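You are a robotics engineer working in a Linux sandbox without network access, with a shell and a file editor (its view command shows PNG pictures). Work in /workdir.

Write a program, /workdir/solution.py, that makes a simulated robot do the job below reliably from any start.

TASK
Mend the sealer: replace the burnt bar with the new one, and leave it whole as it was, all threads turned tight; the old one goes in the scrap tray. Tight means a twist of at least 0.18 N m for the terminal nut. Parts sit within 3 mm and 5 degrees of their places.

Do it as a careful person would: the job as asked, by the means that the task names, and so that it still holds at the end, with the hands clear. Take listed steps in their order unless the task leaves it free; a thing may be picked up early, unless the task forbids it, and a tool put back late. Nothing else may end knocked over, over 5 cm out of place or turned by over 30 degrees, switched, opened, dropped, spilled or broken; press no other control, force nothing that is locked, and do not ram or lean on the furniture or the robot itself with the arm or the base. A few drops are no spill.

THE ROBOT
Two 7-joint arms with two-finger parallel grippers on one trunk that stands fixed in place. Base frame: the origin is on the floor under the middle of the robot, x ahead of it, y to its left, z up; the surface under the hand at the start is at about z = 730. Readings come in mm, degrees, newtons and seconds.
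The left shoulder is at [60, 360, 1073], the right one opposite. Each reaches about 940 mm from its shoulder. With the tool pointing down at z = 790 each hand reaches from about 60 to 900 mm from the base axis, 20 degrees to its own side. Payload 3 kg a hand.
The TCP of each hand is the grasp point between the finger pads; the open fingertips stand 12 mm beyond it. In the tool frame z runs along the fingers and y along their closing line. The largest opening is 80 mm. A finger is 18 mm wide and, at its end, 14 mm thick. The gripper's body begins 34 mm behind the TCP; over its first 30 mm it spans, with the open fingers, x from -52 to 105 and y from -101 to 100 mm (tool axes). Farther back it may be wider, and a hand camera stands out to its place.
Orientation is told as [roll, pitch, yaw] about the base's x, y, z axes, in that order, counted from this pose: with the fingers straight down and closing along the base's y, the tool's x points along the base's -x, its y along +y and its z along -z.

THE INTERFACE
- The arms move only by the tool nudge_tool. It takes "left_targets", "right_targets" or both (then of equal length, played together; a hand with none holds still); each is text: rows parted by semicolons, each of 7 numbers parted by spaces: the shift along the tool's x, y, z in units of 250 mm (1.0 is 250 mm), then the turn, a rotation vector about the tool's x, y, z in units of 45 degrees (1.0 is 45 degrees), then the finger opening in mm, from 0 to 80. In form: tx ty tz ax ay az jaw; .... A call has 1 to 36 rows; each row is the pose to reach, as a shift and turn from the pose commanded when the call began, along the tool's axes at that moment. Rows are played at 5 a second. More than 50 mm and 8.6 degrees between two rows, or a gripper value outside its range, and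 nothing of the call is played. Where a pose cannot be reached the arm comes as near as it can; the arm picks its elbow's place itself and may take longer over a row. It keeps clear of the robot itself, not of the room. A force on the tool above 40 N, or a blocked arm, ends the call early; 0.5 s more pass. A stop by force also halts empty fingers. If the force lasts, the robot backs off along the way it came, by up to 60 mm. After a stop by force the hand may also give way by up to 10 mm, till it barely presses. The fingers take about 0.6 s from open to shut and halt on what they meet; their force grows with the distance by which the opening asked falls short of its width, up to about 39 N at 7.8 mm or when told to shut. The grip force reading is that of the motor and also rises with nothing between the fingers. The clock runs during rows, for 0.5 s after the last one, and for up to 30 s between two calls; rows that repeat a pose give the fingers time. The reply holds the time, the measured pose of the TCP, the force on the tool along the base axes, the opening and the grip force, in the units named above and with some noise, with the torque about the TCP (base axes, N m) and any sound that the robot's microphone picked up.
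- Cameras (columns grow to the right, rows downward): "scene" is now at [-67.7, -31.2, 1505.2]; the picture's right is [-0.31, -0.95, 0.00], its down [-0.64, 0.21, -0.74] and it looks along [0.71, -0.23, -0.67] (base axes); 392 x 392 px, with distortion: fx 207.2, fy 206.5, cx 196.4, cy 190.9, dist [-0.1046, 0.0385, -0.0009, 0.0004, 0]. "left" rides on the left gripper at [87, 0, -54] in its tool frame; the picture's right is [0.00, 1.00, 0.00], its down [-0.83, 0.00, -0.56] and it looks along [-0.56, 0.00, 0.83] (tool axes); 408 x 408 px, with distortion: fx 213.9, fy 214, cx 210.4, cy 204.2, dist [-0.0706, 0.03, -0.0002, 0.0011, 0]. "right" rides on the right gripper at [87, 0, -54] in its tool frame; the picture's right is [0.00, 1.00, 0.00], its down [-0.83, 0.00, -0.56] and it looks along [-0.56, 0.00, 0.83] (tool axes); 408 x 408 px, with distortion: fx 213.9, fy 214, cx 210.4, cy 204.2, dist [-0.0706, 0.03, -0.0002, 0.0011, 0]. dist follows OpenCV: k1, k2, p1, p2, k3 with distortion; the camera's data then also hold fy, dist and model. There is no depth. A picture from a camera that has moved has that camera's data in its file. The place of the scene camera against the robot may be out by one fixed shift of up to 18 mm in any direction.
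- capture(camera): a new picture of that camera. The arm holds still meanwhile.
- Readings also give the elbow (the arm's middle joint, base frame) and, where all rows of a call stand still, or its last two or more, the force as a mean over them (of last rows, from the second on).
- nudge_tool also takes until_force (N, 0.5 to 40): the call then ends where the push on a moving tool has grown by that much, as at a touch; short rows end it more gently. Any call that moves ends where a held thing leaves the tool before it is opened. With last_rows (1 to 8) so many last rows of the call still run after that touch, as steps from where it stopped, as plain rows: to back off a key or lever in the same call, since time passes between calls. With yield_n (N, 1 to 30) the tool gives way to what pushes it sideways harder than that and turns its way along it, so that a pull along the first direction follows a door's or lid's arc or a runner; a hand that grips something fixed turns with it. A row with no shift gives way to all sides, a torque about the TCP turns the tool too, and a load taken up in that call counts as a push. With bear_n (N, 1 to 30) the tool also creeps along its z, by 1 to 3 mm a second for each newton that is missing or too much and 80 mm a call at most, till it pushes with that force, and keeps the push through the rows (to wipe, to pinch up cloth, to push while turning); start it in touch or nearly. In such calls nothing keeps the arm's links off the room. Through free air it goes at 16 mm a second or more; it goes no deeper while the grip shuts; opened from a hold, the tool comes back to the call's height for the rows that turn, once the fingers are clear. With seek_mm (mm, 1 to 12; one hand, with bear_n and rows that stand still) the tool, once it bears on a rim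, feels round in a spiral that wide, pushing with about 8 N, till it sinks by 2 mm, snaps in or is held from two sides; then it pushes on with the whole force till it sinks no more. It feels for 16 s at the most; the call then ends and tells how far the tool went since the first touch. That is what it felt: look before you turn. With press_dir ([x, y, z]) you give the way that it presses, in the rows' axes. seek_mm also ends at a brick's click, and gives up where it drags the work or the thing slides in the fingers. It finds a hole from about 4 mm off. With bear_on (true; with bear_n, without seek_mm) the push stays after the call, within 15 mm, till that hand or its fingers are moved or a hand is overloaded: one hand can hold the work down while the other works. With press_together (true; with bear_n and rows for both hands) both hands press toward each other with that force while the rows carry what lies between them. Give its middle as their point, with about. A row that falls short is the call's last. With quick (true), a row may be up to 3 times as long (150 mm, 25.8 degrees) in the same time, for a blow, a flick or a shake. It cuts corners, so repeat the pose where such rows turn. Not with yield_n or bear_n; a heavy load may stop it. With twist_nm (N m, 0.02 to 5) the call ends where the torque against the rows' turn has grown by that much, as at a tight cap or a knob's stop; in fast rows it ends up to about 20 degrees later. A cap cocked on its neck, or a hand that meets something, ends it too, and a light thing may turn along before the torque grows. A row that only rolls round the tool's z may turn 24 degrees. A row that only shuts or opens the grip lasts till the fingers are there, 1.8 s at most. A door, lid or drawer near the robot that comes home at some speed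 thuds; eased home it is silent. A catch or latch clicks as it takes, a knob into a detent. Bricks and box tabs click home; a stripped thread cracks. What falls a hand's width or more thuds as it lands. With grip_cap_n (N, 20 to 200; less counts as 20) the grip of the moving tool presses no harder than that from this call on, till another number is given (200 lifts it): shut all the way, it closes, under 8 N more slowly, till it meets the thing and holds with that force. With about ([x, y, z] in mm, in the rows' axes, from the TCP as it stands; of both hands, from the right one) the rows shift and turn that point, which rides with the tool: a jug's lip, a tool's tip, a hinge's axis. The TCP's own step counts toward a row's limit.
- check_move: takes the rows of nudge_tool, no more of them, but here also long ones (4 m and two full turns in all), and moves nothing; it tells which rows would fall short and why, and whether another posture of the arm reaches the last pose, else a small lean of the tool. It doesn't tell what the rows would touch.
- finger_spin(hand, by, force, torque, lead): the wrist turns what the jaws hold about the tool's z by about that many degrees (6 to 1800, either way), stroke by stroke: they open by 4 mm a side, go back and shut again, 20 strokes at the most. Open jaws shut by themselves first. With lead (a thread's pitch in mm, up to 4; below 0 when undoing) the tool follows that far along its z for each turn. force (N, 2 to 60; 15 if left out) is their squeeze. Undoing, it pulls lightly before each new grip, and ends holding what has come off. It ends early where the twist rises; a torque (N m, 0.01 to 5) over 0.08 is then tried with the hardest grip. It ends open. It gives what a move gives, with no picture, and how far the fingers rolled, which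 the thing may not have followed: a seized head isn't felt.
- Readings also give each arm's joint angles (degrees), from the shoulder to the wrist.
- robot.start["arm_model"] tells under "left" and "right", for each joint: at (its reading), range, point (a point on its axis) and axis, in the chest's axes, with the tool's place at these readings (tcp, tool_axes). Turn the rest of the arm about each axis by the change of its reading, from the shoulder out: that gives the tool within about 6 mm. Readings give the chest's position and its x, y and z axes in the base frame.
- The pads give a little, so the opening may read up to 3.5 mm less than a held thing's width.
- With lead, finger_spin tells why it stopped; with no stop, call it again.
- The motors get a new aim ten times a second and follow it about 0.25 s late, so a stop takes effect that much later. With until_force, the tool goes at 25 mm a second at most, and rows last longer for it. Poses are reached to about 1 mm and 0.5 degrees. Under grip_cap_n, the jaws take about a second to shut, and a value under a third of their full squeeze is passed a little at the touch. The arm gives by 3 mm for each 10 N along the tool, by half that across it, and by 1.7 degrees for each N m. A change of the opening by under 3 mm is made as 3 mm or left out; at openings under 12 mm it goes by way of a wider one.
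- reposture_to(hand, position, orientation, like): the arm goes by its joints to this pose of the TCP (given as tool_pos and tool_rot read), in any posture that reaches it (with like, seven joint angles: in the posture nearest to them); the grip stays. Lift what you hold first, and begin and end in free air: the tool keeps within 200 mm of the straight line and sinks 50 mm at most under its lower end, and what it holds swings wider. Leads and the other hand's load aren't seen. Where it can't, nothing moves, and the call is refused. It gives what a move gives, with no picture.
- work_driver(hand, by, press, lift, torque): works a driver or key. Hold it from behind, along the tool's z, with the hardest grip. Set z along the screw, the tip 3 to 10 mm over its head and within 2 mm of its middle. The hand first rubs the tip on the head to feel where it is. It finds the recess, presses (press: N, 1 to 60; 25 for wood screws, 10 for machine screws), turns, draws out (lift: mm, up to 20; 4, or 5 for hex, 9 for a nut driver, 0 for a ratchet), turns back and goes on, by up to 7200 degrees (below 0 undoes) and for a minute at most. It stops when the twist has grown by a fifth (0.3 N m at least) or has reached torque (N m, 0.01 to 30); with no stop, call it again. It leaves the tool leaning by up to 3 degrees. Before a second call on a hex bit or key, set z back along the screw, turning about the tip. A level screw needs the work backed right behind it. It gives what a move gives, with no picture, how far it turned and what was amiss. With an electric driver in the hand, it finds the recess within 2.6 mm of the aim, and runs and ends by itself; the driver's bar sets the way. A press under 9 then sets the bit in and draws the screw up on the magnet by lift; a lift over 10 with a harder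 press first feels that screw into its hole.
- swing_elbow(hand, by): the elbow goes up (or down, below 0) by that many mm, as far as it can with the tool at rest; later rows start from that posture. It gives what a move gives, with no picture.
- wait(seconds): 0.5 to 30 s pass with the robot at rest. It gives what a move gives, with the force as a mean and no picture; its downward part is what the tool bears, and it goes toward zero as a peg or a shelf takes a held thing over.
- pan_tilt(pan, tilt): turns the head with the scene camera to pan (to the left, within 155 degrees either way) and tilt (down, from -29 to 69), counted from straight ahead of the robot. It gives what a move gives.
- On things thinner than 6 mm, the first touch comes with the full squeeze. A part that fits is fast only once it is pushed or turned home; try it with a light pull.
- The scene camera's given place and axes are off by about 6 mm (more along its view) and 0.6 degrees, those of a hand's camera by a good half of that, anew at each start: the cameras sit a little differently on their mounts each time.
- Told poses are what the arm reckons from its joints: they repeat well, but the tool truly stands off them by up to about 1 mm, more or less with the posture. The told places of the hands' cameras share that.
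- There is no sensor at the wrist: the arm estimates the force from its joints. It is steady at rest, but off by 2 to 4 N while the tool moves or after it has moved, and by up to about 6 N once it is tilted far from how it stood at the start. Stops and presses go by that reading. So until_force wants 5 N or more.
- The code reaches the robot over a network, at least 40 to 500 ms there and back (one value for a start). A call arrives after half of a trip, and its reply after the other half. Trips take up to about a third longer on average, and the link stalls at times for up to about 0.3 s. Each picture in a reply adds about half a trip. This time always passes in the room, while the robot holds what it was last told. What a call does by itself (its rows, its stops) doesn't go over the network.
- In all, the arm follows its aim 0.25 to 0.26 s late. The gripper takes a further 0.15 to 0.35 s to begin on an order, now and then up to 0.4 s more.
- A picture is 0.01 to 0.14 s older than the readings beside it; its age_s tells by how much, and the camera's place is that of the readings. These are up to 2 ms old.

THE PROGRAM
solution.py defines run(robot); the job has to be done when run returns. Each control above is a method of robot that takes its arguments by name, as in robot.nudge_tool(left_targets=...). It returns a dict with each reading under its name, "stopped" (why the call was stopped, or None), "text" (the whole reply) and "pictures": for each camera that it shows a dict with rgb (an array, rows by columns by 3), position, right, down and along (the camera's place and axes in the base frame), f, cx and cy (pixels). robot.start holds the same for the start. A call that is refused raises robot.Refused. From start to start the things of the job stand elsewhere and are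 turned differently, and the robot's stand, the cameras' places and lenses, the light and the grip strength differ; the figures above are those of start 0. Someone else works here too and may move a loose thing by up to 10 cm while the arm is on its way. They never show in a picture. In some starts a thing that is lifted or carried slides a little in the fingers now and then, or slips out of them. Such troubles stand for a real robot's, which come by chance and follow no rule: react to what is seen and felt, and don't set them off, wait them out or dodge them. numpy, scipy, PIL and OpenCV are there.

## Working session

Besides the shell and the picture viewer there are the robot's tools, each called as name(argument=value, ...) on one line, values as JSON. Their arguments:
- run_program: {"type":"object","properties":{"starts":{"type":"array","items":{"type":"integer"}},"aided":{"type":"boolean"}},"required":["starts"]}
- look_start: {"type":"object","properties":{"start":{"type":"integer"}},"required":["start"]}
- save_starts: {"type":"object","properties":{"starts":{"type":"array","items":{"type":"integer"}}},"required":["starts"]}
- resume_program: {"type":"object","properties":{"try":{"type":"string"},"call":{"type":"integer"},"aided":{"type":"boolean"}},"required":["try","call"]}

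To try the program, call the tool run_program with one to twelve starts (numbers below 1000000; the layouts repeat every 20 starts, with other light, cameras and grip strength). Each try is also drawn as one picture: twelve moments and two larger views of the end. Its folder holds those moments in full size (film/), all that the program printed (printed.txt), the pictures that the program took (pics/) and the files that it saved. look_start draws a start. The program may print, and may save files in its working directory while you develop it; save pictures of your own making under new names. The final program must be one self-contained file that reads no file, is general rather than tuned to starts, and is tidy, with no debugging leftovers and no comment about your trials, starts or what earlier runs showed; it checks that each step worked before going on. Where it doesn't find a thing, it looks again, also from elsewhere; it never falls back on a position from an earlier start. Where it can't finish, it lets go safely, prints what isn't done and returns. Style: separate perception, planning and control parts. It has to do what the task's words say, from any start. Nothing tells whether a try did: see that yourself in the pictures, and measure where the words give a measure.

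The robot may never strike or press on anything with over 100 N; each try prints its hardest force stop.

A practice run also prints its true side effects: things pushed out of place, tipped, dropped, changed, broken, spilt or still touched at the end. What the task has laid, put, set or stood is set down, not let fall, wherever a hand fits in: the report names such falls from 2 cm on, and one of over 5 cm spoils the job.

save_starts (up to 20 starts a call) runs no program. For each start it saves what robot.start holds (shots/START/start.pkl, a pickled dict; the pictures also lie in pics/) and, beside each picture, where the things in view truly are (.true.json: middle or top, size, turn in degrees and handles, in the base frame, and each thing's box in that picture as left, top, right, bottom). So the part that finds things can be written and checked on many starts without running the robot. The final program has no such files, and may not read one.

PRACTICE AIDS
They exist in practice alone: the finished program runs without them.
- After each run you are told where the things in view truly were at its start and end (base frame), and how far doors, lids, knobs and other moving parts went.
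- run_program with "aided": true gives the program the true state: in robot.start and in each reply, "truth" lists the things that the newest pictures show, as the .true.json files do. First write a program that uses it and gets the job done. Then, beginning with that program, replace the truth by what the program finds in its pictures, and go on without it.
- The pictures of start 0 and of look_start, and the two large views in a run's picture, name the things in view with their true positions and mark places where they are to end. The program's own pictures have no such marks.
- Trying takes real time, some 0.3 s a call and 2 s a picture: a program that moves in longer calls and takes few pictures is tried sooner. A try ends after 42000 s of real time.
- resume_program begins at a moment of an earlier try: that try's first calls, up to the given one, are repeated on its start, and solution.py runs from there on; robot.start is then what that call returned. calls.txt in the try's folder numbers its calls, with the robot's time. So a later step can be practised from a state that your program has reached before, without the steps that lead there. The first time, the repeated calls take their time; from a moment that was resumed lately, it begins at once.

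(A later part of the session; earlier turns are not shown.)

```bash
cd /workdir; python3 -c "
import json,pickle,glob
for s in range(20):
    d=pickle.load(open(f'shots/{s}/start.pkl','rb'))
    T={}
    for c in ['scene','left','right']:
        for t in json.load(open(f'shots/{s}/pics/000_{c}.true.json'))['things']:
            T[(t['name'],tuple(t.get('centre',t.get('top'))))]=t
    print('==',s,d['left_tool_pos'],d['left_tool_rot'],d['right_tool_pos'],d['right_tool_rot'],d['head pan, tilt'],d['chest position'])
    for (n,c),t in sorted(T.items()):
        print('   ',n,c,t.get('size'),t.get('yaw'),t.get('foot_top_z'), t.get('pivot',''),t.get('now',''))
"
```

```text
== 0 [483.8, 35.3, 1000.9] [0.0, 0.0, 0.1] [522.3, -360.0, 1027.5] [0.0, 0.0, 0.0] [-18.0, 42.1] [-0.1, -0.0, 1072.9]
    bag sealer (685.0, -181.0, 788.0) [332.0, 90.0, 116.0] -90.0 [730.0, 846.0]  
    bar rest (533.0, -28.0, 736.0) [156.0, 44.0, 12.0] -91.0 [730.0, 742.0]  
    burnt bar (688.0, -145.0, 799.0) [230.0, 24.0, 10.0] -90.0 [794.0, 804.0]  
    filling funnel (708.0, 190.0, 782.0) [108.0, 108.0, 80.0] -90.0 [742.0, 822.0]  
    funnel rest (708.0, 190.0, 745.0) [70.0, 70.0, 30.0] -90.0 [730.0, 760.0]  
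    new bar (533.0, -28.0, 747.0) [230.0, 24.0, 10.0] -91.0 [742.0, 752.0]  
    ring arm (553.0, 348.0, 738.0) [56.0, 127.0, 16.0] 0.0 [730.0, 746.0]  
    scrap tray (542.0, -356.0, 741.0) [270.0, 75.0, 22.0] -76.0 [730.0, 752.0]  
    sealer press arm (688.0, -348.0, 987.0) None None None [688.0, -320.0, 834.0] 100.0
    sealer scrap (542.0, -356.0, 734.0) [264.0, 69.0] -76.0 None  
    terminal nut (688.0, -245.0, 811.0) [28.0, 27.0, 15.0] -90.0 [804.0, 819.0]  
    terminal nut (688.0, -45.0, 811.0) [28.0, 27.0, 15.0] -90.0 [804.0, 819.0]  
    thumb nut (568.0, 220.0, 737.0) [32.0, 30.0, 15.0] -90.0 [730.0, 745.0]  
== 1 [678.8, 145.5, 1009.1] [0.0, 0.0, 0.0] [527.6, -418.3, 1008.3] [0.0, 0.0, 0.1] [-11.2, 53.2] [-0.2, -0.0, 1073.0]
    bag sealer (685.0, -181.0, 788.0) [332.0, 90.0, 116.0] -90.0 [730.0, 846.0]  
    bar rest (595.0, -58.0, 736.0) [156.0, 44.0, 12.0] -92.0 [730.0, 742.0]  
    burnt bar (688.0, -145.0, 799.0) [230.0, 24.0, 10.0] -90.0 [794.0, 804.0]  
    filling funnel (708.0, 190.0, 782.0) [108.0, 108.0, 80.0] -90.0 [742.0, 822.0]  
    filling stand base (688.0, 350.0, 819.0) [130.0, 165.0, 178.0] -90.0 [730.0, 908.0]  
    filling stand leaflet (927.0, 350.0, 863.0) [420.0, 193.0, 265.0] -90.0 [730.0, 995.0]  
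    funnel rest (708.0, 190.0, 745.0) [70.0, 70.0, 30.0] -90.0 [730.0, 760.0]  
    new bar (595.0, -58.0, 747.0) [230.0, 24.0, 10.0] -92.0 [742.0, 752.0]  
    ring arm (553.0, 347.0, 738.0) [56.0, 127.0, 16.0] 0.0 [730.0, 746.0]  
    scrap tray (497.0, -307.0, 741.0) [270.0, 75.0, 22.0] -95.0 [730.0, 752.0]  
    sealer leaflet (895.0, -121.0, 863.0) [420.0, 193.0, 265.0] -97.0 [730.0, 995.0]  
    sealer press arm (688.0, -348.0, 987.0) None None None [688.0, -320.0, 834.0] 100.0
    sealer scrap (497.0, -307.0, 734.0) [264.0, 69.0] -95.0 None  
    terminal nut (688.0, -245.0, 811.0) [28.0, 27.0, 15.0] -90.0 [804.0, 819.0]  
    terminal nut (688.0, -45.0, 811.0) [28.0, 27.0, 15.0] -90.0 [804.0, 819.0]  
    thumb nut (568.0, 220.0, 737.0) [32.0, 30.0, 15.0] -90.0 [730.0, 745.0]  
== 2 [409.3, 33.0, 1100.6] [0.0, 0.0, 0.0] [486.3, -368.0, 1089.6] [0.0, 0.0, 0.0] [-16.3, 44.8] [-0.0, 0.0, 1073.1]
    bag sealer (685.0, -181.0, 788.0) [332.0, 90.0, 116.0] -90.0 [730.0, 846.0]  
    bar rest (568.0, -56.0, 736.0) [156.0, 44.0, 12.0] -109.0 [730.0, 742.0]  
    burnt bar (688.0, -145.0, 799.0) [230.0, 24.0, 10.0] -90.0 [794.0, 804.0]  
    new bar (568.0, -56.0, 747.0) [230.0, 24.0, 10.0] -109.0 [742.0, 752.0]  
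    scrap tray (530.0, -330.0, 741.0) [270.0, 75.0, 22.0] -89.0 [730.0, 752.0]  
    sealer press arm (688.0, -348.0, 987.0) None None None [688.0, -320.0, 834.0] 100.0
    sealer scrap (530.0, -330.0, 734.0) [264.0, 69.0] -89.0 None  
    terminal nut (688.0, -245.0, 811.0) [28.0, 27.0, 15.0] -90.0 [804.0, 819.0]  
    terminal nut (688.0, -45.0, 811.0) [28.0, 27.0, 15.0] -90.0 [804.0, 819.0]  
    thumb nut (568.0, 220.0, 737.0) [32.0, 30.0, 15.0] -90.0 [730.0, 745.0]  
== 3 [484.6, 23.2, 1046.2] [0.0, 0.0, 0.0] [406.9, -441.9, 1015.0] [0.0, 0.1, 0.1] [-16.9, 55.7] [0.2, -0.0, 1072.9]
    bag sealer (635.0, -281.0, 788.0) [332.0, 90.0, 116.0] -90.0 [730.0, 846.0]  
    bar rest (507.0, -140.0, 736.0) [156.0, 44.0, 12.0] -94.0 [730.0, 742.0]  
    burnt bar (638.0, -245.0, 799.0) [230.0, 24.0, 10.0] -90.0 [794.0, 804.0]  
    filling funnel (658.0, 90.0, 782.0) [108.0, 108.0, 80.0] -90.0 [742.0, 822.0]  
    filling stand base (638.0, 250.0, 819.0) [130.0, 165.0, 178.0] -90.0 [730.0, 908.0]  
    funnel rest (658.0, 90.0, 745.0) [70.0, 70.0, 30.0] -90.0 [730.0, 760.0]  
    new bar (507.0, -140.0, 747.0) [230.0, 24.0, 10.0] -94.0 [742.0, 752.0]  
    ring arm (503.0, 248.0, 738.0) [56.0, 127.0, 16.0] 0.0 [730.0, 746.0]  
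    scrap tray (492.0, -412.0, 741.0) [270.0, 75.0, 22.0] -73.0 [730.0, 752.0]  
    sealer press arm (638.0, -448.0, 987.0) None None None [638.0, -420.0, 834.0] 100.0
    sealer scrap (492.0, -412.0, 734.0) [264.0, 69.0] -73.0 None  
    spacer sleeve (583.0, 375.0, 797.0) [27.0, 27.0, 135.0] -90.0 [730.0, 865.0]  
    terminal nut (638.0, -345.0, 811.0) [28.0, 27.0, 15.0] -90.0 [804.0, 819.0]  
    terminal nut (638.0, -145.0, 811.0) [28.0, 27.0, 15.0] -90.0 [804.0, 819.0]  
    thumb nut (518.0, 120.0, 737.0) [32.0, 30.0, 15.0] -90.0 [730.0, 745.0]  
== 4 [610.3, 0.1, 1039.7] [0.0, 0.0, 0.0] [419.9, -355.3, 1051.9] [0.0, 0.0, 0.0] [-20.1, 36.7] [-0.0, 0.0, 1073.0]
    bag sealer (685.0, -231.0, 788.0) [332.0, 90.0, 116.0] -90.0 [730.0, 846.0]  
    bar rest (528.0, -97.0, 736.0) [156.0, 44.0, 12.0] -89.0 [730.0, 742.0]  
    burnt bar (688.0, -195.0, 799.0) [230.0, 24.0, 10.0] -90.0 [794.0, 804.0]  
    filling funnel (708.0, 140.0, 782.0) [108.0, 108.0, 80.0] -90.0 [742.0, 822.0]  
    filling stand base (688.0, 300.0, 819.0) [130.0, 165.0, 178.0] -90.0 [730.0, 908.0]  
    funnel rest (708.0, 140.0, 745.0) [70.0, 70.0, 30.0] -90.0 [730.0, 760.0]  
    new bar (528.0, -97.0, 747.0) [230.0, 24.0, 10.0] -89.0 [742.0, 752.0]  
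    ring arm (553.0, 298.0, 738.0) [56.0, 127.0, 16.0] 0.0 [730.0, 746.0]  
    scrap tray (531.0, -404.0, 741.0) [270.0, 75.0, 22.0] -73.0 [730.0, 752.0]  
    sealer leaflet (902.0, -194.0, 863.0) [420.0, 193.0, 265.0] -93.0 [730.0, 995.0]  
    sealer press arm (688.0, -398.0, 987.0) None None None [688.0, -370.0, 834.0] 100.0
    sealer scrap (531.0, -404.0, 734.0) [264.0, 69.0] -73.0 None  
    terminal nut (688.0, -295.0, 811.0) [28.0, 27.0, 15.0] -90.0 [804.0, 819.0]  
    terminal nut (688.0, -95.0, 811.0) [28.0, 27.0, 15.0] -90.0 [804.0, 819.0]  
    thumb nut (568.0, 170.0, 737.0) [32.0, 30.0, 15.0] -90.0 [730.0, 745.0]  
== 5 [611.5, 105.1, 1091.8] [0.0, 0.0, 0.0] [464.0, -372.8, 1000.0] [0.0, 0.0, -0.1] [-10.1, 48.9] [-0.1, 0.0, 1072.8]
    bag sealer (685.0, -181.0, 788.0) [332.0, 90.0, 116.0] -90.0 [730.0, 846.0]  
    bar rest (477.0, -87.0, 736.0) [156.0, 44.0, 12.0] -88.0 [730.0, 742.0]  
    burnt bar (688.0, -145.0, 799.0) [230.0, 24.0, 10.0] -90.0 [794.0, 804.0]  
    filling funnel (708.0, 190.0, 782.0) [108.0, 108.0, 80.0] -90.0 [742.0, 822.0]  
    filling stand base (688.0, 350.0, 819.0) [130.0, 165.0, 178.0] -90.0 [730.0, 908.0]  
    funnel rest (708.0, 190.0, 745.0) [70.0, 70.0, 30.0] -90.0 [730.0, 760.0]  
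    new bar (477.0, -87.0, 747.0) [230.0, 24.0, 10.0] -88.0 [742.0, 752.0]  
    ring arm (553.0, 348.0, 738.0) [56.0, 127.0, 16.0] 0.0 [730.0, 746.0]  
    scrap tray (561.0, -301.0, 741.0) [270.0, 75.0, 22.0] -87.0 [730.0, 752.0]  
    sealer leaflet (871.0, -281.0, 863.0) [420.0, 193.0, 265.0] -87.0 [730.0, 995.0]  
    sealer press arm (688.0, -348.0, 987.0) None None None [688.0, -320.0, 834.0] 100.0
    sealer scrap (561.0, -301.0, 734.0) [264.0, 69.0] -87.0 None  
    terminal nut (688.0, -245.0, 811.0) [28.0, 27.0, 15.0] -90.0 [804.0, 819.0]  
    terminal nut (688.0, -45.0, 811.0) [28.0, 27.0, 15.0] -90.0 [804.0, 819.0]  
    thumb nut (568.0, 220.0, 737.0) [32.0, 30.0, 15.0] -90.0 [730.0, 745.0]  
== 6 [484.6, 24.9, 1105.2] [0.0, 0.0, 0.0] [548.3, -365.1, 1020.2] [0.0, -0.1, 0.1] [-19.3, 48.2] [-0.1, -0.1, 1073.2]
    bag sealer (685.0, -181.0, 788.0) [332.0, 90.0, 116.0] -90.0 [730.0, 846.0]  
    bar rest (515.0, -61.0, 736.0) [156.0, 44.0, 12.0] -75.0 [730.0, 742.0]  
    burnt bar (688.0, -145.0, 799.0) [230.0, 24.0, 10.0] -90.0 [794.0, 804.0]  
    filling funnel (708.0, 190.0, 782.0) [108.0, 108.0, 80.0] -90.0 [742.0, 822.0]  
    new bar (515.0, -61.0, 747.0) [230.0, 24.0, 10.0] -75.0 [742.0, 752.0]  
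    scrap tray (529.0, -365.0, 741.0) [270.0, 75.0, 22.0] -99.0 [730.0, 752.0]  
    sealer press arm (688.0, -348.0, 987.0) None None None [688.0, -320.0, 834.0] 100.0
    sealer scrap (529.0, -365.0, 734.0) [264.0, 69.0] -99.0 None  
    terminal nut (688.0, -245.0, 811.0) [28.0, 27.0, 15.0] -90.0 [804.0, 819.0]  
    terminal nut (688.0, -45.0, 811.0) [28.0, 27.0, 15.0] -90.0 [804.0, 819.0]  
    thumb nut (568.0, 220.0, 737.0) [32.0, 30.0, 15.0] -90.0 [730.0, 745.0]  
== 7 [482.7, 48.4, 998.7] [0.0, 0.0, -0.1] [552.7, -401.9, 1099.1] [-0.2, 0.1, 0.1] [-21.7, 48.9] [0.1, 0.1, 1073.2]
    bag sealer (685.0, -181.0, 788.0) [332.0, 90.0, 116.0] -90.0 [730.0, 846.0]  
    bar rest (526.0, -67.0, 736.0) [156.0, 44.0, 12.0] -122.0 [730.0, 742.0]  
    burnt bar (688.0, -145.0, 799.0) [230.0, 24.0, 10.0] -90.0 [794.0, 804.0]  
    filling funnel (708.0, 190.0, 782.0) [108.0, 108.0, 80.0] -90.0 [742.0, 822.0]  
    filling stand base (688.0, 350.0, 819.0) [130.0, 165.0, 178.0] -90.0 [730.0, 908.0]  
    funnel rest (708.0, 190.0, 745.0) [70.0, 70.0, 30.0] -90.0 [730.0, 760.0]  
    new bar (526.0, -67.0, 747.0) [230.0, 24.0, 10.0] -122.0 [742.0, 752.0]  
    ring arm (553.0, 348.0, 738.0) [56.0, 127.0, 16.0] 0.0 [730.0, 746.0]  
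    scrap tray (519.0, -356.0, 741.0) [270.0, 75.0, 22.0] -103.0 [730.0, 752.0]  
    sealer press arm (688.0, -348.0, 987.0) None None None [688.0, -320.0, 834.0] 100.0
    sealer scrap (519.0, -356.0, 734.0) [264.0, 69.0] -103.0 None  
    terminal nut (688.0, -245.0, 811.0) [28.0, 27.0, 15.0] -90.0 [804.0, 819.0]  
    terminal nut (688.0, -45.0, 811.0) [28.0, 27.0, 15.0] -90.0 [804.0, 819.0]  
    thumb nut (568.0, 220.0, 737.0) [32.0, 30.0, 15.0] -90.0 [730.0, 745.0]  
== 8 [584.2, 35.2, 1092.3] [0.0, 0.0, 0.0] [517.9, -400.4, 1090.5] [0.0, 0.0, 0.0] [-22.1, 47.0] [-0.1, 0.0, 1073.0]
    bag sealer (685.0, -181.0, 788.0) [332.0, 90.0, 116.0] -90.0 [730.0, 846.0]  
    bar rest (477.0, -137.0, 736.0) [156.0, 44.0, 12.0] -86.0 [730.0, 742.0]  
    burnt bar (688.0, -145.0, 799.0) [230.0, 24.0, 10.0] -90.0 [794.0, 804.0]  
    filling funnel (708.0, 190.0, 782.0) [108.0, 108.0, 80.0] -90.0 [742.0, 822.0]  
    funnel rest (708.0, 190.0, 745.0) [70.0, 70.0, 30.0] -90.0 [730.0, 760.0]  
    new bar (477.0, -137.0, 747.0) [230.0, 24.0, 10.0] -86.0 [742.0, 752.0]  
    scrap tray (566.0, -352.0, 741.0) [270.0, 75.0, 22.0] -93.0 [730.0, 752.0]  
    sealer press arm (688.0, -348.0, 987.0) None None None [688.0, -320.0, 834.0] 100.0
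    sealer scrap (566.0, -352.0, 734.0) [264.0, 69.0] -93.0 None  
    terminal nut (688.0, -245.0, 811.0) [28.0, 27.0, 15.0] -90.0 [804.0, 819.0]  
    terminal nut (688.0, -45.0, 811.0) [28.0, 27.0, 15.0] -90.0 [804.0, 819.0]  
    thumb nut (568.0, 220.0, 737.0) [32.0, 30.0, 15.0] -90.0 [730.0, 745.0]  
== 9 [532.5, 93.2, 1043.8] [0.0, 0.0, 0.0] [443.9, -383.2, 1009.8] [-0.1, 0.0, 0.0] [-13.4, 55.3] [-0.1, 0.1, 1073.1]
    bag sealer (635.0, -181.0, 788.0) [332.0, 90.0, 116.0] -90.0 [730.0, 846.0]  
    bar rest (459.0, -40.0, 736.0) [156.0, 44.0, 12.0] -102.0 [730.0, 742.0]  
    burnt bar (638.0, -145.0, 799.0) [230.0, 24.0, 10.0] -90.0 [794.0, 804.0]  
    filling funnel (658.0, 190.0, 782.0) [108.0, 108.0, 80.0] -90.0 [742.0, 822.0]  
    filling stand base (638.0, 350.0, 819.0) [130.0, 165.0, 178.0] -90.0 [730.0, 908.0]  
    funnel rest (658.0, 190.0, 745.0) [70.0, 70.0, 30.0] -90.0 [730.0, 760.0]  
    new bar (459.0, -40.0, 747.0) [230.0, 24.0, 10.0] -102.0 [742.0, 752.0]  
    ring arm (503.0, 348.0, 738.0) [56.0, 127.0, 16.0] 0.0 [730.0, 746.0]  
    scrap tray (475.0, -350.0, 741.0) [270.0, 75.0, 22.0] -71.0 [730.0, 752.0]  
    sealer leaflet (825.0, -136.0, 863.0) [420.0, 193.0, 265.0] -82.0 [730.0, 995.0]  
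    sealer press arm (638.0, -348.0, 987.0) None None None [638.0, -320.0, 834.0] 100.0
    sealer scrap (475.0, -350.0, 734.0) [264.0, 69.0] -71.0 None  
    terminal nut (638.0, -245.0, 811.0) [28.0, 27.0, 15.0] -90.0 [804.0, 819.0]  
    terminal nut (638.0, -45.0, 811.0) [28.0, 27.0, 15.0] -90.0 [804.0, 819.0]  
    thumb nut (518.0, 220.0, 737.0) [32.0, 30.0, 15.0] -90.0 [730.0, 745.0]  
== 10 [480.5, 65.6, 1024.6] [0.0, 0.0, -0.1] [512.3, -321.4, 1055.8] [0.0, 0.0, -0.1] [-17.9, 43.5] [0.2, -0.1, 1072.6]
    bag sealer (685.0, -181.0, 788.0) [332.0, 90.0, 116.0] -90.0 [730.0, 846.0]  
    bar rest (547.0, -1.0, 736.0) [156.0, 44.0, 12.0] -91.0 [730.0, 742.0]  
    burnt bar (688.0, -145.0, 799.0) [230.0, 24.0, 10.0] -90.0 [794.0, 804.0]  
    filling funnel (708.0, 190.0, 782.0) [108.0, 108.0, 80.0] -90.0 [742.0, 822.0]  
    funnel rest (708.0, 190.0, 745.0) [70.0, 70.0, 30.0] -90.0 [730.0, 760.0]  
    new bar (547.0, -1.0, 747.0) [230.0, 24.0, 10.0] -91.0 [742.0, 752.0]  
    ring arm (553.0, 347.0, 738.0) [56.0, 127.0, 16.0] 0.0 [730.0, 746.0]  
    scrap tray (497.0, -306.0, 741.0) [270.0, 75.0, 22.0] -100.0 [730.0, 752.0]  
    sealer leaflet (855.0, -247.0, 863.0) [420.0, 193.0, 265.0] -89.0 [730.0, 995.0]  
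    sealer press arm (688.0, -348.0, 987.0) None None None [688.0, -320.0, 834.0] 100.0
    sealer scrap (497.0, -306.0, 734.0) [264.0, 69.0] -100.0 None  
    terminal nut (688.0, -245.0, 811.0) [28.0, 27.0, 15.0] -90.0 [804.0, 819.0]  
    terminal nut (688.0, -45.0, 811.0) [28.0, 27.0, 15.0] -90.0 [804.0, 819.0]  
    thumb nut (568.0, 220.0, 737.0) [32.0, 30.0, 15.0] -90.0 [730.0, 745.0]  
== 11 [480.3, 68.3, 1034.2] [0.0, 0.0, 0.0] [431.8, -353.7, 1006.2] [0.0, 0.0, 0.0] [-7.6, 45.9] [0.1, -0.0, 1073.0]
    bag sealer (685.0, -181.0, 788.0) [332.0, 90.0, 116.0] -90.0 [730.0, 846.0]  
    bar rest (529.0, -27.0, 736.0) [156.0, 44.0, 12.0] -72.0 [730.0, 742.0]  
    burnt bar (688.0, -145.0, 799.0) [230.0, 24.0, 10.0] -90.0 [794.0, 804.0]  
    filling funnel (708.0, 190.0, 782.0) [108.0, 108.0, 80.0] -90.0 [742.0, 822.0]  
    funnel rest (708.0, 190.0, 745.0) [70.0, 70.0, 30.0] -90.0 [730.0, 760.0]  
    new bar (529.0, -27.0, 747.0) [230.0, 24.0, 10.0] -72.0 [742.0, 752.0]  
    ring arm (553.0, 348.0, 738.0) [56.0, 127.0, 16.0] 0.0 [730.0, 746.0]  
    scrap tray (556.0, -322.0, 741.0) [270.0, 75.0, 22.0] -96.0 [730.0, 752.0]  
    sealer press arm (688.0, -348.0, 987.0) None None None [688.0, -320.0, 834.0] 100.0
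    sealer scrap (556.0, -322.0, 734.0) [264.0, 69.0] -96.0 None  
    terminal nut (688.0, -245.0, 811.0) [28.0, 27.0, 15.0] -90.0 [804.0, 819.0]  
    terminal nut (688.0, -45.0, 811.0) [28.0, 27.0, 15.0] -90.0 [804.0, 819.0]  
    thumb nut (568.0, 220.0, 737.0) [32.0, 30.0, 15.0] -90.0 [730.0, 745.0]  
== 12 [533.8, 22.4, 1078.4] [0.0, 0.0, 0.0] [393.7, -409.2, 1073.6] [0.0, 0.0, 0.0] [-12.0, 53.5] [-0.0, -0.0, 1072.9]
    bag sealer (635.0, -231.0, 788.0) [332.0, 90.0, 116.0] -90.0 [730.0, 846.0]  
    bar rest (458.0, -85.0, 736.0) [156.0, 44.0, 12.0] -80.0 [730.0, 742.0]  
    burnt bar (638.0, -195.0, 799.0) [230.0, 24.0, 10.0] -90.0 [794.0, 804.0]  
    filling funnel (658.0, 140.0, 782.0) [108.0, 108.0, 80.0] -90.0 [742.0, 822.0]  
    filling stand base (638.0, 300.0, 819.0) [130.0, 165.0, 178.0] -90.0 [730.0, 908.0]  
    funnel rest (658.0, 140.0, 745.0) [70.0, 70.0, 30.0] -90.0 [730.0, 760.0]  
    new bar (458.0, -85.0, 747.0) [230.0, 24.0, 10.0] -80.0 [742.0, 752.0]  
    ring arm (503.0, 298.0, 738.0) [56.0, 127.0, 16.0] 0.0 [730.0, 746.0]  
    scrap tray (486.0, -381.0, 741.0) [270.0, 75.0, 22.0] -86.0 [730.0, 752.0]  
    sealer leaflet (800.0, -152.0, 863.0) [420.0, 193.0, 265.0] -92.0 [730.0, 995.0]  
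    sealer press arm (638.0, -398.0, 987.0) None None None [638.0, -370.0, 834.0] 100.0
    sealer scrap (486.0, -381.0, 734.0) [264.0, 69.0] -86.0 None  
    terminal nut (638.0, -295.0, 811.0) [28.0, 27.0, 15.0] -90.0 [804.0, 819.0]  
    terminal nut (638.0, -95.0, 811.0) [28.0, 27.0, 15.0] -90.0 [804.0, 819.0]  
    thumb nut (518.0, 170.0, 737.0) [32.0, 30.0, 15.0] -90.0 [730.0, 745.0]  
== 13 [519.8, 86.7, 1004.0] [0.0, 0.0, 0.0] [409.0, -338.3, 1070.0] [0.0, 0.0, -0.1] [-15.3, 41.4] [-0.0, 0.2, 1072.9]
    bag sealer (685.0, -181.0, 788.0) [332.0, 90.0, 116.0] -90.0 [730.0, 846.0]  
    bar rest (467.0, -150.0, 736.0) [156.0, 44.0, 12.0] -99.0 [730.0, 742.0]  
    burnt bar (688.0, -145.0, 799.0) [230.0, 24.0, 10.0] -90.0 [794.0, 804.0]  
    filling funnel (708.0, 190.0, 782.0) [108.0, 108.0, 80.0] -90.0 [742.0, 822.0]  
    filling stand base (688.0, 350.0, 819.0) [130.0, 165.0, 178.0] -90.0 [730.0, 908.0]  
    funnel rest (708.0, 190.0, 745.0) [70.0, 70.0, 30.0] -90.0 [730.0, 760.0]  
    new bar (467.0, -150.0, 747.0) [230.0, 24.0, 10.0] -99.0 [742.0, 752.0]  
    ring arm (553.0, 348.0, 738.0) [56.0, 127.0, 16.0] 0.0 [730.0, 746.0]  
    scrap tray (564.0, -293.0, 741.0) [270.0, 75.0, 22.0] -93.0 [730.0, 752.0]  
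    sealer press arm (688.0, -348.0, 987.0) None None None [688.0, -320.0, 834.0] 100.0
    sealer scrap (564.0, -293.0, 734.0) [264.0, 69.0] -93.0 None  
    terminal nut (688.0, -245.0, 811.0) [28.0, 27.0, 15.0] -90.0 [804.0, 819.0]  
    terminal nut (688.0, -45.0, 811.0) [28.0, 27.0, 15.0] -90.0 [804.0, 819.0]  
    thumb nut (568.0, 220.0, 737.0) [32.0, 30.0, 15.0] -90.0 [730.0, 745.0]  
== 14 [532.8, 34.8, 1087.6] [0.0, 0.2, 0.1] [437.5, -324.0, 1006.3] [0.0, 0.0, 0.0] [-7.4, 41.3] [-0.1, -0.0, 1072.9]
    bag sealer (635.0, -181.0, 788.0) [332.0, 90.0, 116.0] -90.0 [730.0, 846.0]  
    bar rest (511.0, -2.0, 736.0) [156.0, 44.0, 12.0] -94.0 [730.0, 742.0]  
    burnt bar (638.0, -145.0, 799.0) [230.0, 24.0, 10.0] -90.0 [794.0, 804.0]  
    filling funnel (658.0, 190.0, 782.0) [108.0, 108.0, 80.0] -90.0 [742.0, 822.0]  
    funnel rest (658.0, 190.0, 745.0) [70.0, 70.0, 30.0] -90.0 [730.0, 760.0]  
    new bar (511.0, -2.0, 747.0) [230.0, 24.0, 10.0] -94.0 [742.0, 752.0]  
    scrap tray (494.0, -301.0, 741.0) [270.0, 75.0, 22.0] -87.0 [730.0, 752.0]  
    sealer leaflet (803.0, -193.0, 863.0) [420.0, 193.0, 265.0] -90.0 [730.0, 995.0]  
    sealer press arm (638.0, -348.0, 987.0) None None None [638.0, -320.0, 834.0] 100.0
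    sealer scrap (494.0, -301.0, 734.0) [264.0, 69.0] -87.0 None  
    terminal nut (638.0, -245.0, 811.0) [28.0, 27.0, 15.0] -90.0 [804.0, 819.0]  
    terminal nut (638.0, -45.0, 811.0) [28.0, 27.0, 15.0] -90.0 [804.0, 819.0]  
    thumb nut (518.0, 220.0, 737.0) [32.0, 30.0, 15.0] -90.0 [730.0, 745.0]  
== 15 [480.0, 69.8, 1025.8] [0.0, 0.0, 0.1] [392.2, -342.4, 1002.4] [0.0, -0.1, 0.0] [-15.4, 42.7] [0.0, 0.1, 1073.0]
    bag sealer (685.0, -181.0, 788.0) [332.0, 90.0, 116.0] -90.0 [730.0, 846.0]  
    bar rest (520.0, -55.0, 736.0) [156.0, 44.0, 12.0] -78.0 [730.0, 742.0]  
    burnt bar (688.0, -145.0, 799.0) [230.0, 24.0, 10.0] -90.0 [794.0, 804.0]  
    filling funnel (708.0, 190.0, 782.0) [108.0, 108.0, 80.0] -90.0 [742.0, 822.0]  
    filling stand base (688.0, 350.0, 819.0) [130.0, 165.0, 178.0] -90.0 [730.0, 908.0]  
    funnel rest (708.0, 190.0, 745.0) [70.0, 70.0, 30.0] -90.0 [730.0, 760.0]  
    new bar (520.0, -55.0, 747.0) [230.0, 24.0, 10.0] -78.0 [742.0, 752.0]  
    ring arm (553.0, 348.0, 738.0) [56.0, 127.0, 16.0] 0.0 [730.0, 746.0]  
    scrap tray (558.0, -359.0, 741.0) [270.0, 75.0, 22.0] -82.0 [730.0, 752.0]  
    sealer press arm (688.0, -348.0, 987.0) None None None [688.0, -320.0, 834.0] 100.0
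    sealer scrap (558.0, -359.0, 734.0) [264.0, 69.0] -82.0 None  
    terminal nut (688.0, -245.0, 811.0) [28.0, 27.0, 15.0] -90.0 [804.0, 819.0]  
    terminal nut (688.0, -45.0, 811.0) [28.0, 27.0, 15.0] -90.0 [804.0, 819.0]  
    thumb nut (568.0, 220.0, 737.0) [32.0, 30.0, 15.0] -90.0 [730.0, 745.0]  
== 16 [541.9, 135.8, 1024.9] [0.0, 0.0, 0.0] [507.3, -448.3, 1016.8] [0.0, 0.0, -0.1] [-9.5, 46.1] [-0.0, 0.0, 1072.9]
    bag sealer (685.0, -181.0, 788.0) [332.0, 90.0, 116.0] -90.0 [730.0, 846.0]  
    bar rest (544.0, -33.0, 736.0) [156.0, 44.0, 12.0] -82.0 [730.0, 742.0]  
    burnt bar (688.0, -145.0, 799.0) [230.0, 24.0, 10.0] -90.0 [794.0, 804.0]  
    filling funnel (708.0, 190.0, 782.0) [108.0, 108.0, 80.0] -90.0 [742.0, 822.0]  
    filling stand base (688.0, 350.0, 819.0) [130.0, 165.0, 178.0] -90.0 [730.0, 908.0]  
    funnel rest (708.0, 190.0, 745.0) [70.0, 70.0, 30.0] -90.0 [730.0, 760.0]  
    new bar (544.0, -33.0, 747.0) [230.0, 24.0, 10.0] -82.0 [742.0, 752.0]  
    ring arm (553.0, 348.0, 738.0) [56.0, 127.0, 16.0] 0.0 [730.0, 746.0]  
    scrap tray (510.0, -326.0, 741.0) [270.0, 75.0, 22.0] -79.0 [730.0, 752.0]  
    sealer press arm (688.0, -348.0, 987.0) None None None [688.0, -320.0, 834.0] 100.0
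    sealer scrap (510.0, -326.0, 734.0) [264.0, 69.0] -79.0 None  
    spacer sleeve (633.0, 475.0, 797.0) [27.0, 27.0, 135.0] -90.0 [730.0, 865.0]  
    terminal nut (688.0, -245.0, 811.0) [28.0, 27.0, 15.0] -90.0 [804.0, 819.0]  
    terminal nut (688.0, -45.0, 811.0) [28.0, 27.0, 15.0] -90.0 [804.0, 819.0]  
    thumb nut (568.0, 220.0, 737.0) [32.0, 30.0, 15.0] -90.0 [730.0, 745.0]  
== 17 [408.6, 37.9, 1106.1] [0.0, 0.0, 0.0] [520.5, -413.2, 1030.1] [0.1, 0.0, -0.1] [-21.5, 48.0] [-0.2, 0.3, 1073.1]
    bag sealer (685.0, -231.0, 788.0) [332.0, 90.0, 116.0] -90.0 [730.0, 846.0]  
    bar rest (541.0, -56.0, 736.0) [156.0, 44.0, 12.0] -89.0 [730.0, 742.0]  
    burnt bar (688.0, -195.0, 799.0) [230.0, 24.0, 10.0] -90.0 [794.0, 804.0]  
    filling funnel (708.0, 140.0, 782.0) [108.0, 108.0, 80.0] -90.0 [742.0, 822.0]  
    new bar (541.0, -56.0, 747.0) [230.0, 24.0, 10.0] -89.0 [742.0, 752.0]  
    scrap tray (517.0, -352.0, 741.0) [270.0, 75.0, 22.0] -80.0 [730.0, 752.0]  
    sealer leaflet (875.0, -282.0, 863.0) [420.0, 193.0, 265.0] -100.0 [730.0, 995.0]  
    sealer press arm (688.0, -398.0, 987.0) None None None [688.0, -370.0, 834.0] 100.0
    sealer scrap (517.0, -352.0, 734.0) [264.0, 69.0] -80.0 None  
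    terminal nut (688.0, -295.0, 811.0) [28.0, 27.0, 15.0] -90.0 [804.0, 819.0]  
    terminal nut (688.0, -95.0, 811.0) [28.0, 27.0, 15.0] -90.0 [804.0, 819.0]  
    thumb nut (568.0, 170.0, 737.0) [32.0, 30.0, 15.0] -90.0 [730.0, 745.0]  
== 18 [510.6, 95.2, 1064.5] [0.0, 0.0, 0.1] [499.1, -325.1, 1028.6] [-0.1, -0.1, 0.3] [-14.7, 46.0] [0.1, -0.2, 1073.0]
    bag sealer (685.0, -181.0, 788.0) [332.0, 90.0, 116.0] -90.0 [730.0, 846.0]  
    bar rest (549.0, -29.0, 736.0) [156.0, 44.0, 12.0] -96.0 [730.0, 742.0]  
    burnt bar (688.0, -145.0, 799.0) [230.0, 24.0, 10.0] -90.0 [794.0, 804.0]  
    filling funnel (708.0, 190.0, 782.0) [108.0, 108.0, 80.0] -90.0 [742.0, 822.0]  
    filling stand base (688.0, 350.0, 819.0) [130.0, 165.0, 178.0] -90.0 [730.0, 908.0]  
    funnel rest (708.0, 190.0, 745.0) [70.0, 70.0, 30.0] -90.0 [730.0, 760.0]  
    new bar (549.0, -29.0, 747.0) [230.0, 24.0, 10.0] -96.0 [742.0, 752.0]  
    ring arm (553.0, 347.0, 738.0) [56.0, 127.0, 16.0] 0.0 [730.0, 746.0]  
    scrap tray (523.0, -336.0, 741.0) [270.0, 75.0, 22.0] -99.0 [730.0, 752.0]  
    sealer press arm (688.0, -348.0, 987.0) None None None [688.0, -320.0, 834.0] 100.0
    sealer scrap (523.0, -336.0, 734.0) [264.0, 69.0] -99.0 None  
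    terminal nut (688.0, -245.0, 811.0) [28.0, 27.0, 15.0] -90.0 [804.0, 819.0]  
    terminal nut (688.0, -45.0, 811.0) [28.0, 27.0, 15.0] -90.0 [804.0, 819.0]  
    thumb nut (568.0, 220.0, 737.0) [32.0, 30.0, 15.0] -90.0 [730.0, 745.0]  
== 19 [408.5, 45.8, 1099.0] [0.1, 0.0, 0.0] [469.1, -310.3, 1102.8] [0.0, 0.1, 0.0] [-17.1, 47.5] [-0.1, -0.1, 1073.0]
    bag sealer (685.0, -181.0, 788.0) [332.0, 90.0, 116.0] -90.0 [730.0, 846.0]  
    bar rest (467.0, -121.0, 736.0) [156.0, 44.0, 12.0] -102.0 [730.0, 742.0]  
    burnt bar (688.0, -145.0, 799.0) [230.0, 24.0, 10.0] -90.0 [794.0, 804.0]  
    new bar (467.0, -121.0, 747.0) [230.0, 24.0, 10.0] -102.0 [742.0, 752.0]  
    scrap tray (574.0, -285.0, 741.0) [270.0, 75.0, 22.0] -87.0 [730.0, 752.0]  
    sealer press arm (688.0, -348.0, 987.0) None None None [688.0, -320.0, 834.0] 100.0
    sealer scrap (574.0, -285.0, 734.0) [264.0, 69.0] -87.0 None  
    terminal nut (688.0, -245.0, 811.0) [28.0, 27.0, 15.0] -90.0 [804.0, 819.0]  
    terminal nut (688.0, -45.0, 811.0) [28.0, 27.0, 15.0] -90.0 [804.0, 819.0]  
    thumb nut (568.0, 220.0, 737.0) [32.0, 30.0, 15.0] -90.0 [730.0, 745.0]  
```

```bash
cd /workdir; mkdir -p v; python3 -c "
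import cv2,numpy as np
ims=[cv2.imread(f'shots/{s}/pics/000_scene.png') for s in range(20)]
for k in range(2):
    g=np.vstack([np.hstack(ims[k*10+r*4:k*10+r*4+4]) for r in range(2)]+[np.hstack(ims[k*10+8:k*10+10]+[ims[0]*0]*2)])
    cv2.imwrite(f'v/sc{k}.png',g)
for c in ['scene','left','right']:
    cv2.imwrite(f'v/s0_{c}.png',cv2.resize(cv2.imread(f'shots/0/pics/000_{c}.png'),None,fx=3,fy=3,interpolation=cv2.INTER_CUBIC))
"
```

```text
(no output)
```

View /workdir/v/sc0.png

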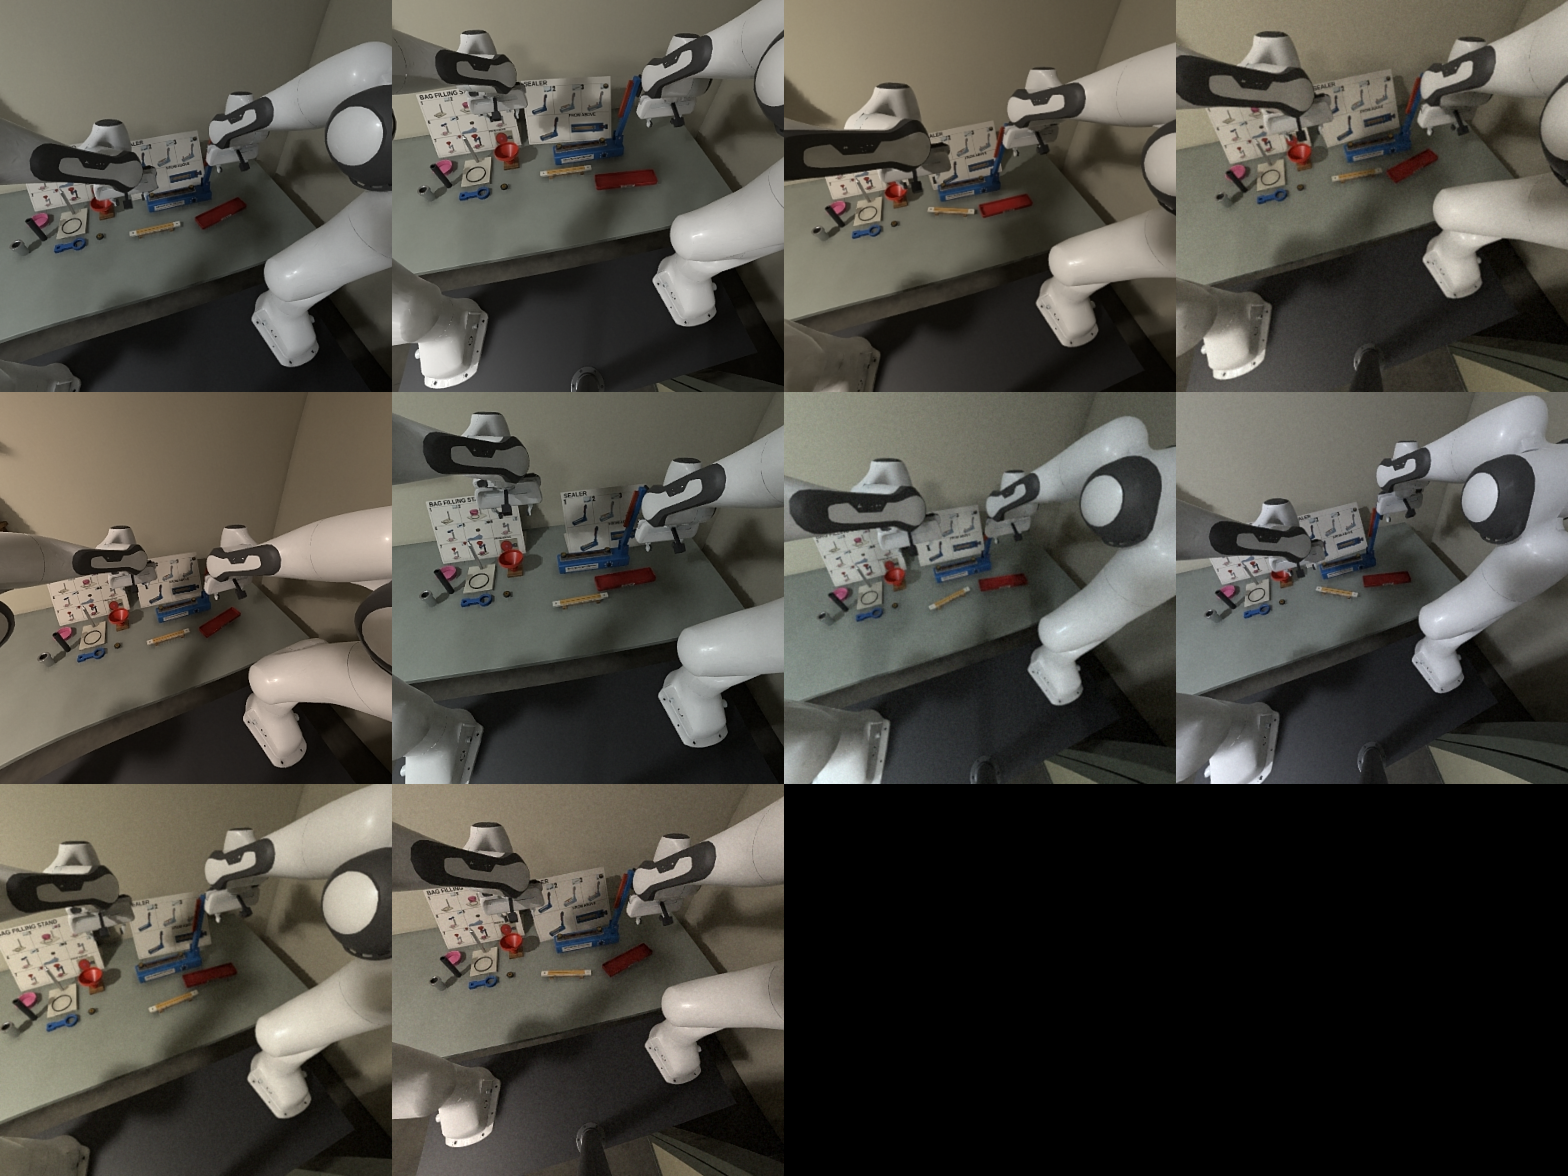

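View /workdir/v/s0_left.png

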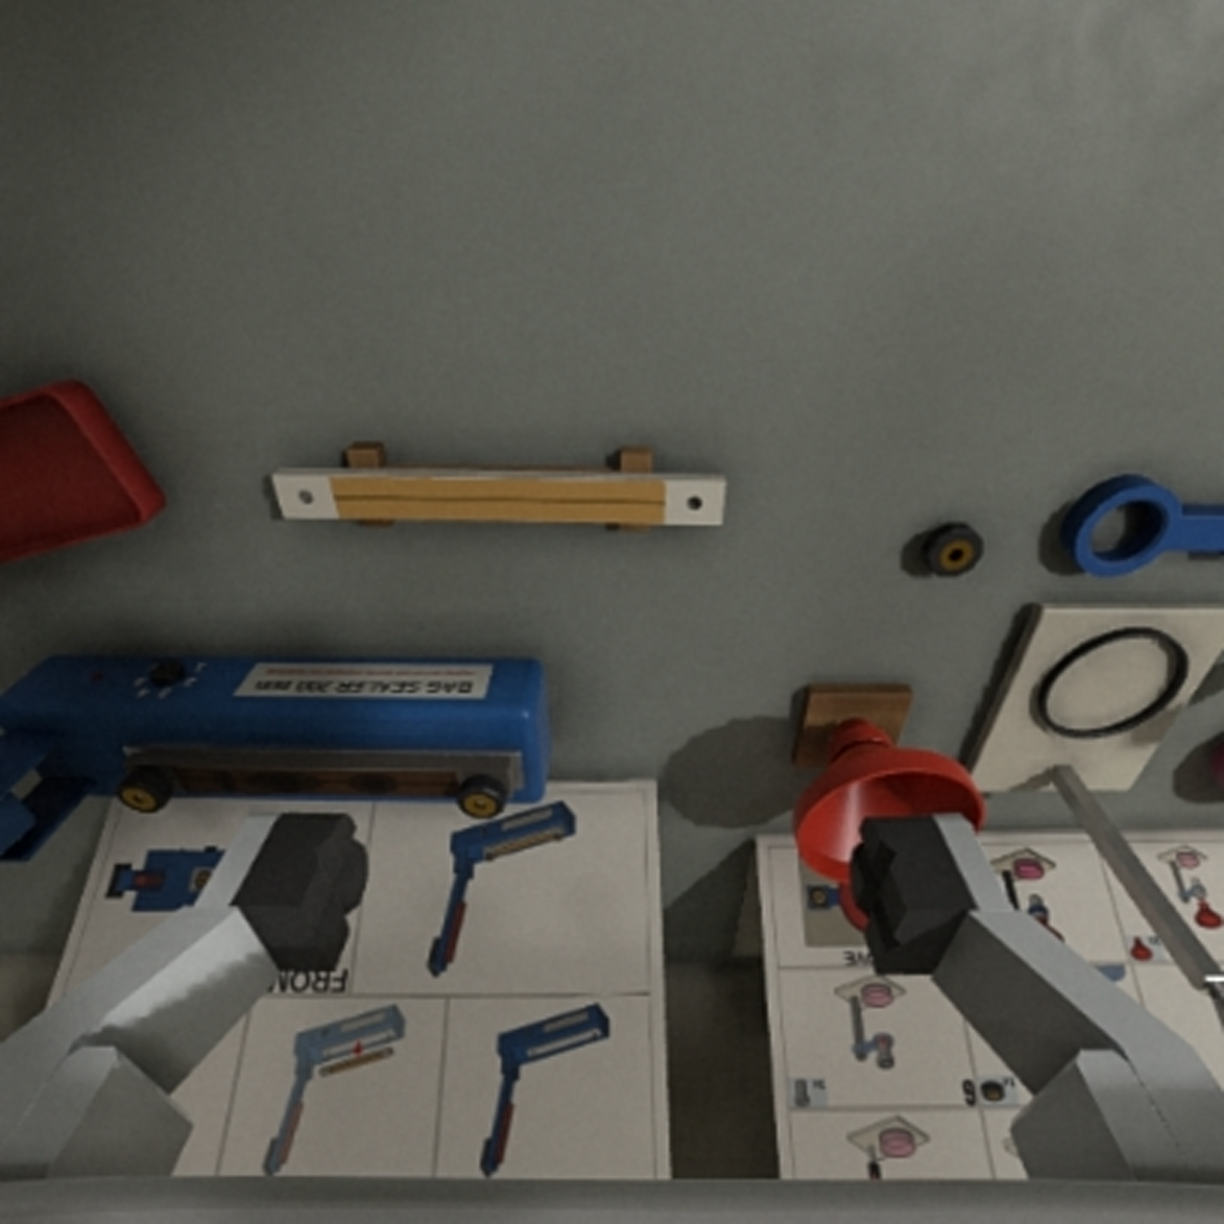

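View /workdir/v/s0_right.png

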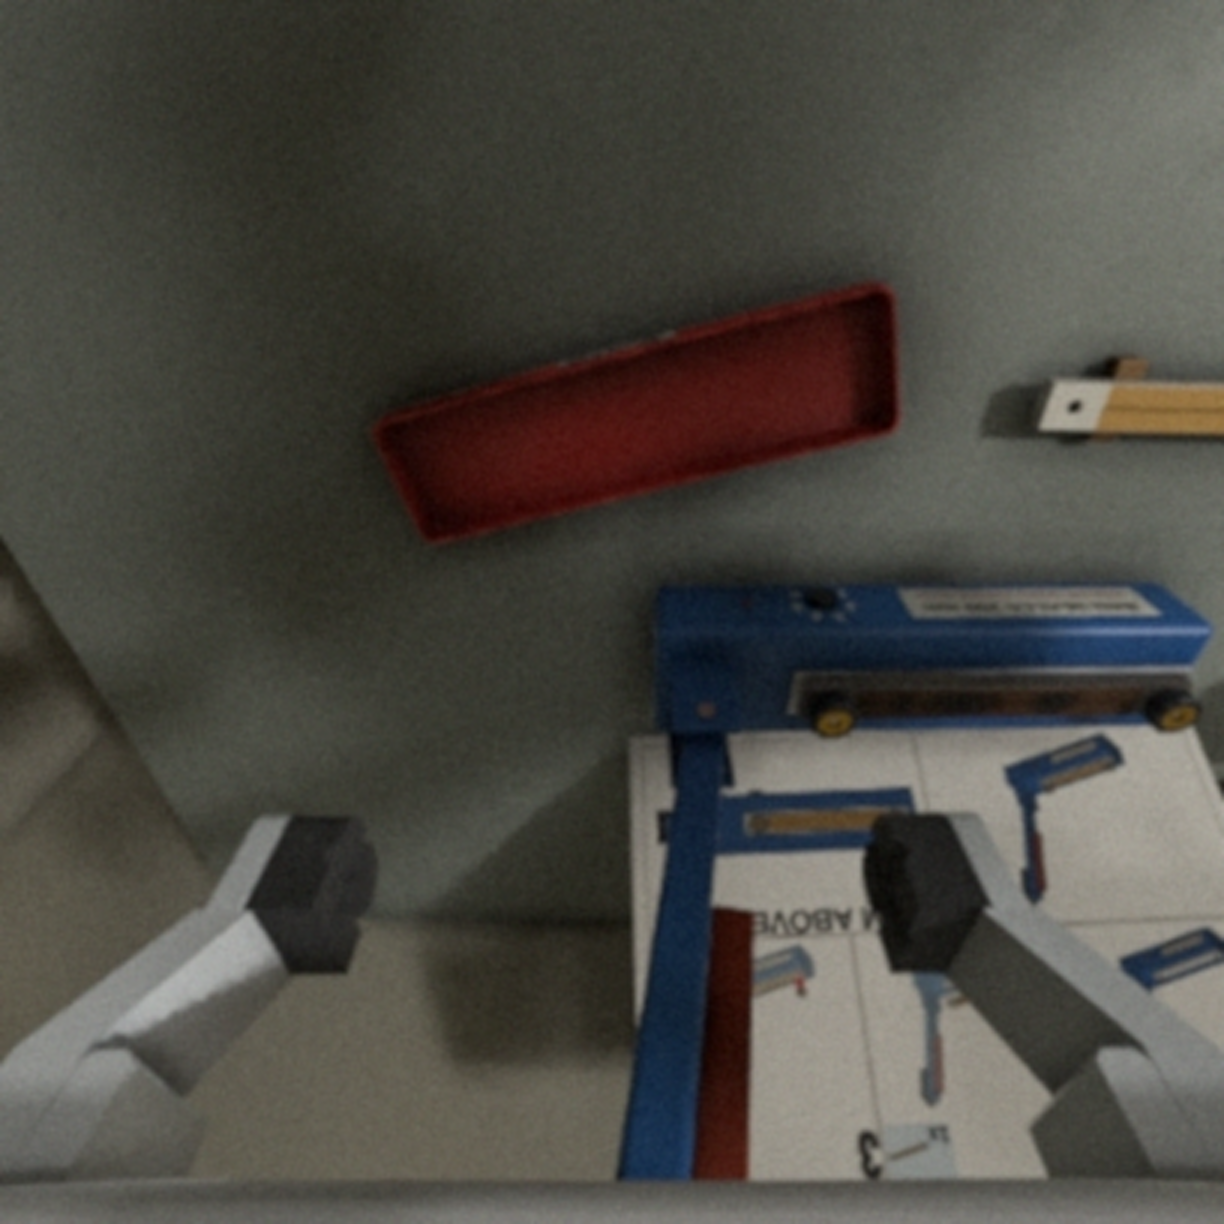

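```bash
mkdir -p /workdir/dev; cd /workdir; cat > dev/lib0.py <<'EOF'
import numpy as np, cv2, pickle
from scipy.spatial.transform import Rotation as Rot
R0=np.diag([-1.,1.,-1.])
def ori(roll=0,pitch=0,yaw=0): return Rot.from_euler('xyz',[roll,pitch,yaw],degrees=True).as_matrix()@R0
class Arm:
    def __init__(s,robot,side):
        s.robot=robot; s.side=side; s.r=robot.start; s.jaw=80.; s.n=0
    @property
    def p(s): return np.array(s.r[s.side+'_tool_pos'],float)
    @property
    def R(s): return ori(*s.r[s.side+'_tool_rot'])
    def g(s,k): return s.r[s.side+'_'+k]
    def show(s,tag=''):
        print(tag,'t',s.r['time_s'],'p',s.g('tool_pos'),'r',s.g('tool_rot'),'F',s.g('force'),'T',s.g('ft_torque'),'w',s.g('width'),s.g('finger_force'),'stop',s.r['stopped'],'pics',list(s.r.get('pictures',{})))
    def rows(s,rows,**kw):
        txt='; '.join(' '.join('%.5f'%v for v in list(np.array(t)/250)+list(np.array(a)/45)+[j]) for t,a,j in rows)
        s.r=s.robot.nudge_tool(**{s.side+'_targets':txt},**kw); s.jaw=rows[-1][2]
        return s.r
    def move(s,p=None,R=None,jaw=None,step=35.,astep=7.,hold=0,**kw):
        p=s.p if p is None else np.array(p,float); R=s.R if R is None else R; jaw=s.jaw if jaw is None else jaw
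        t=s.R.T@(p-s.p); a=np.degrees(Rot.from_matrix(s.R.T@R).as_rotvec())
        n=int(max(1,np.ceil(np.linalg.norm(t)/step),np.ceil(np.linalg.norm(a)/astep)))
        m=min(n,36-hold)
        s.rows([(t*(i+1)/n,a*(i+1)/n,jaw) for i in range(m)]+[(t*m/n,a*m/n,jaw)]*hold,**kw)
        if m<n and not s.r['stopped']: return s.move(p,R,jaw,step,astep,hold,**kw)
        return s.r
    def shot(s,name,cam=None):
        cam=cam or s.side
        r=s.robot.capture(camera=cam); pic=r['pictures'][cam]
        pickle.dump(dict(pic=pic,p=s.p,R=s.R,truth=r.get('truth')),open(name+'.pkl','wb'))
        cv2.imwrite(name+'.png',pic['rgb'][:,:,::-1])
        return pic
EOF
cat dev/lib0.py > solution.py; cat >> solution.py <<'EOF'
def run(robot):
    A=Arm(robot,'right'); L=Arm(robot,'left')
    L.move([450,300,1050]); L.show(); print(L.r['text'])
    A.move([520,-145,1000]); A.show()
    A.move([640,-145,960],ori(0,-40,0)); A.show(); A.shot('leaf1')
    A.move([700,-145,930],ori(0,-40,0)); A.show(); A.shot('leaf2')
    A.move([600,-145,960],ori(0,0,0)); A.show(); A.shot('top0')
    A.move([688,-145,900],ori(0,0,0)); A.show(); A.shot('top1')
    A.move([688,-45,860],ori(0,0,0)); A.show(); A.shot('top2')
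    A.move([688,-145,900],ori(0,0,-90)); A.show(); A.shot('side1')
    A.move([688,-245,860],ori(0,0,-90)); A.show(); A.shot('side2'); A.shot('scene2','scene')
    print(A.r['text'])
    A.move([688,-145,900],ori(0,0,-90)); A.show()
    A.move([560,-200,900],ori(0,0,0)); A.show()
    A.move([590,-250,820],ori(0,-45,0)); A.show(); A.shot('front')
EOF
```

```text
(no output)
```

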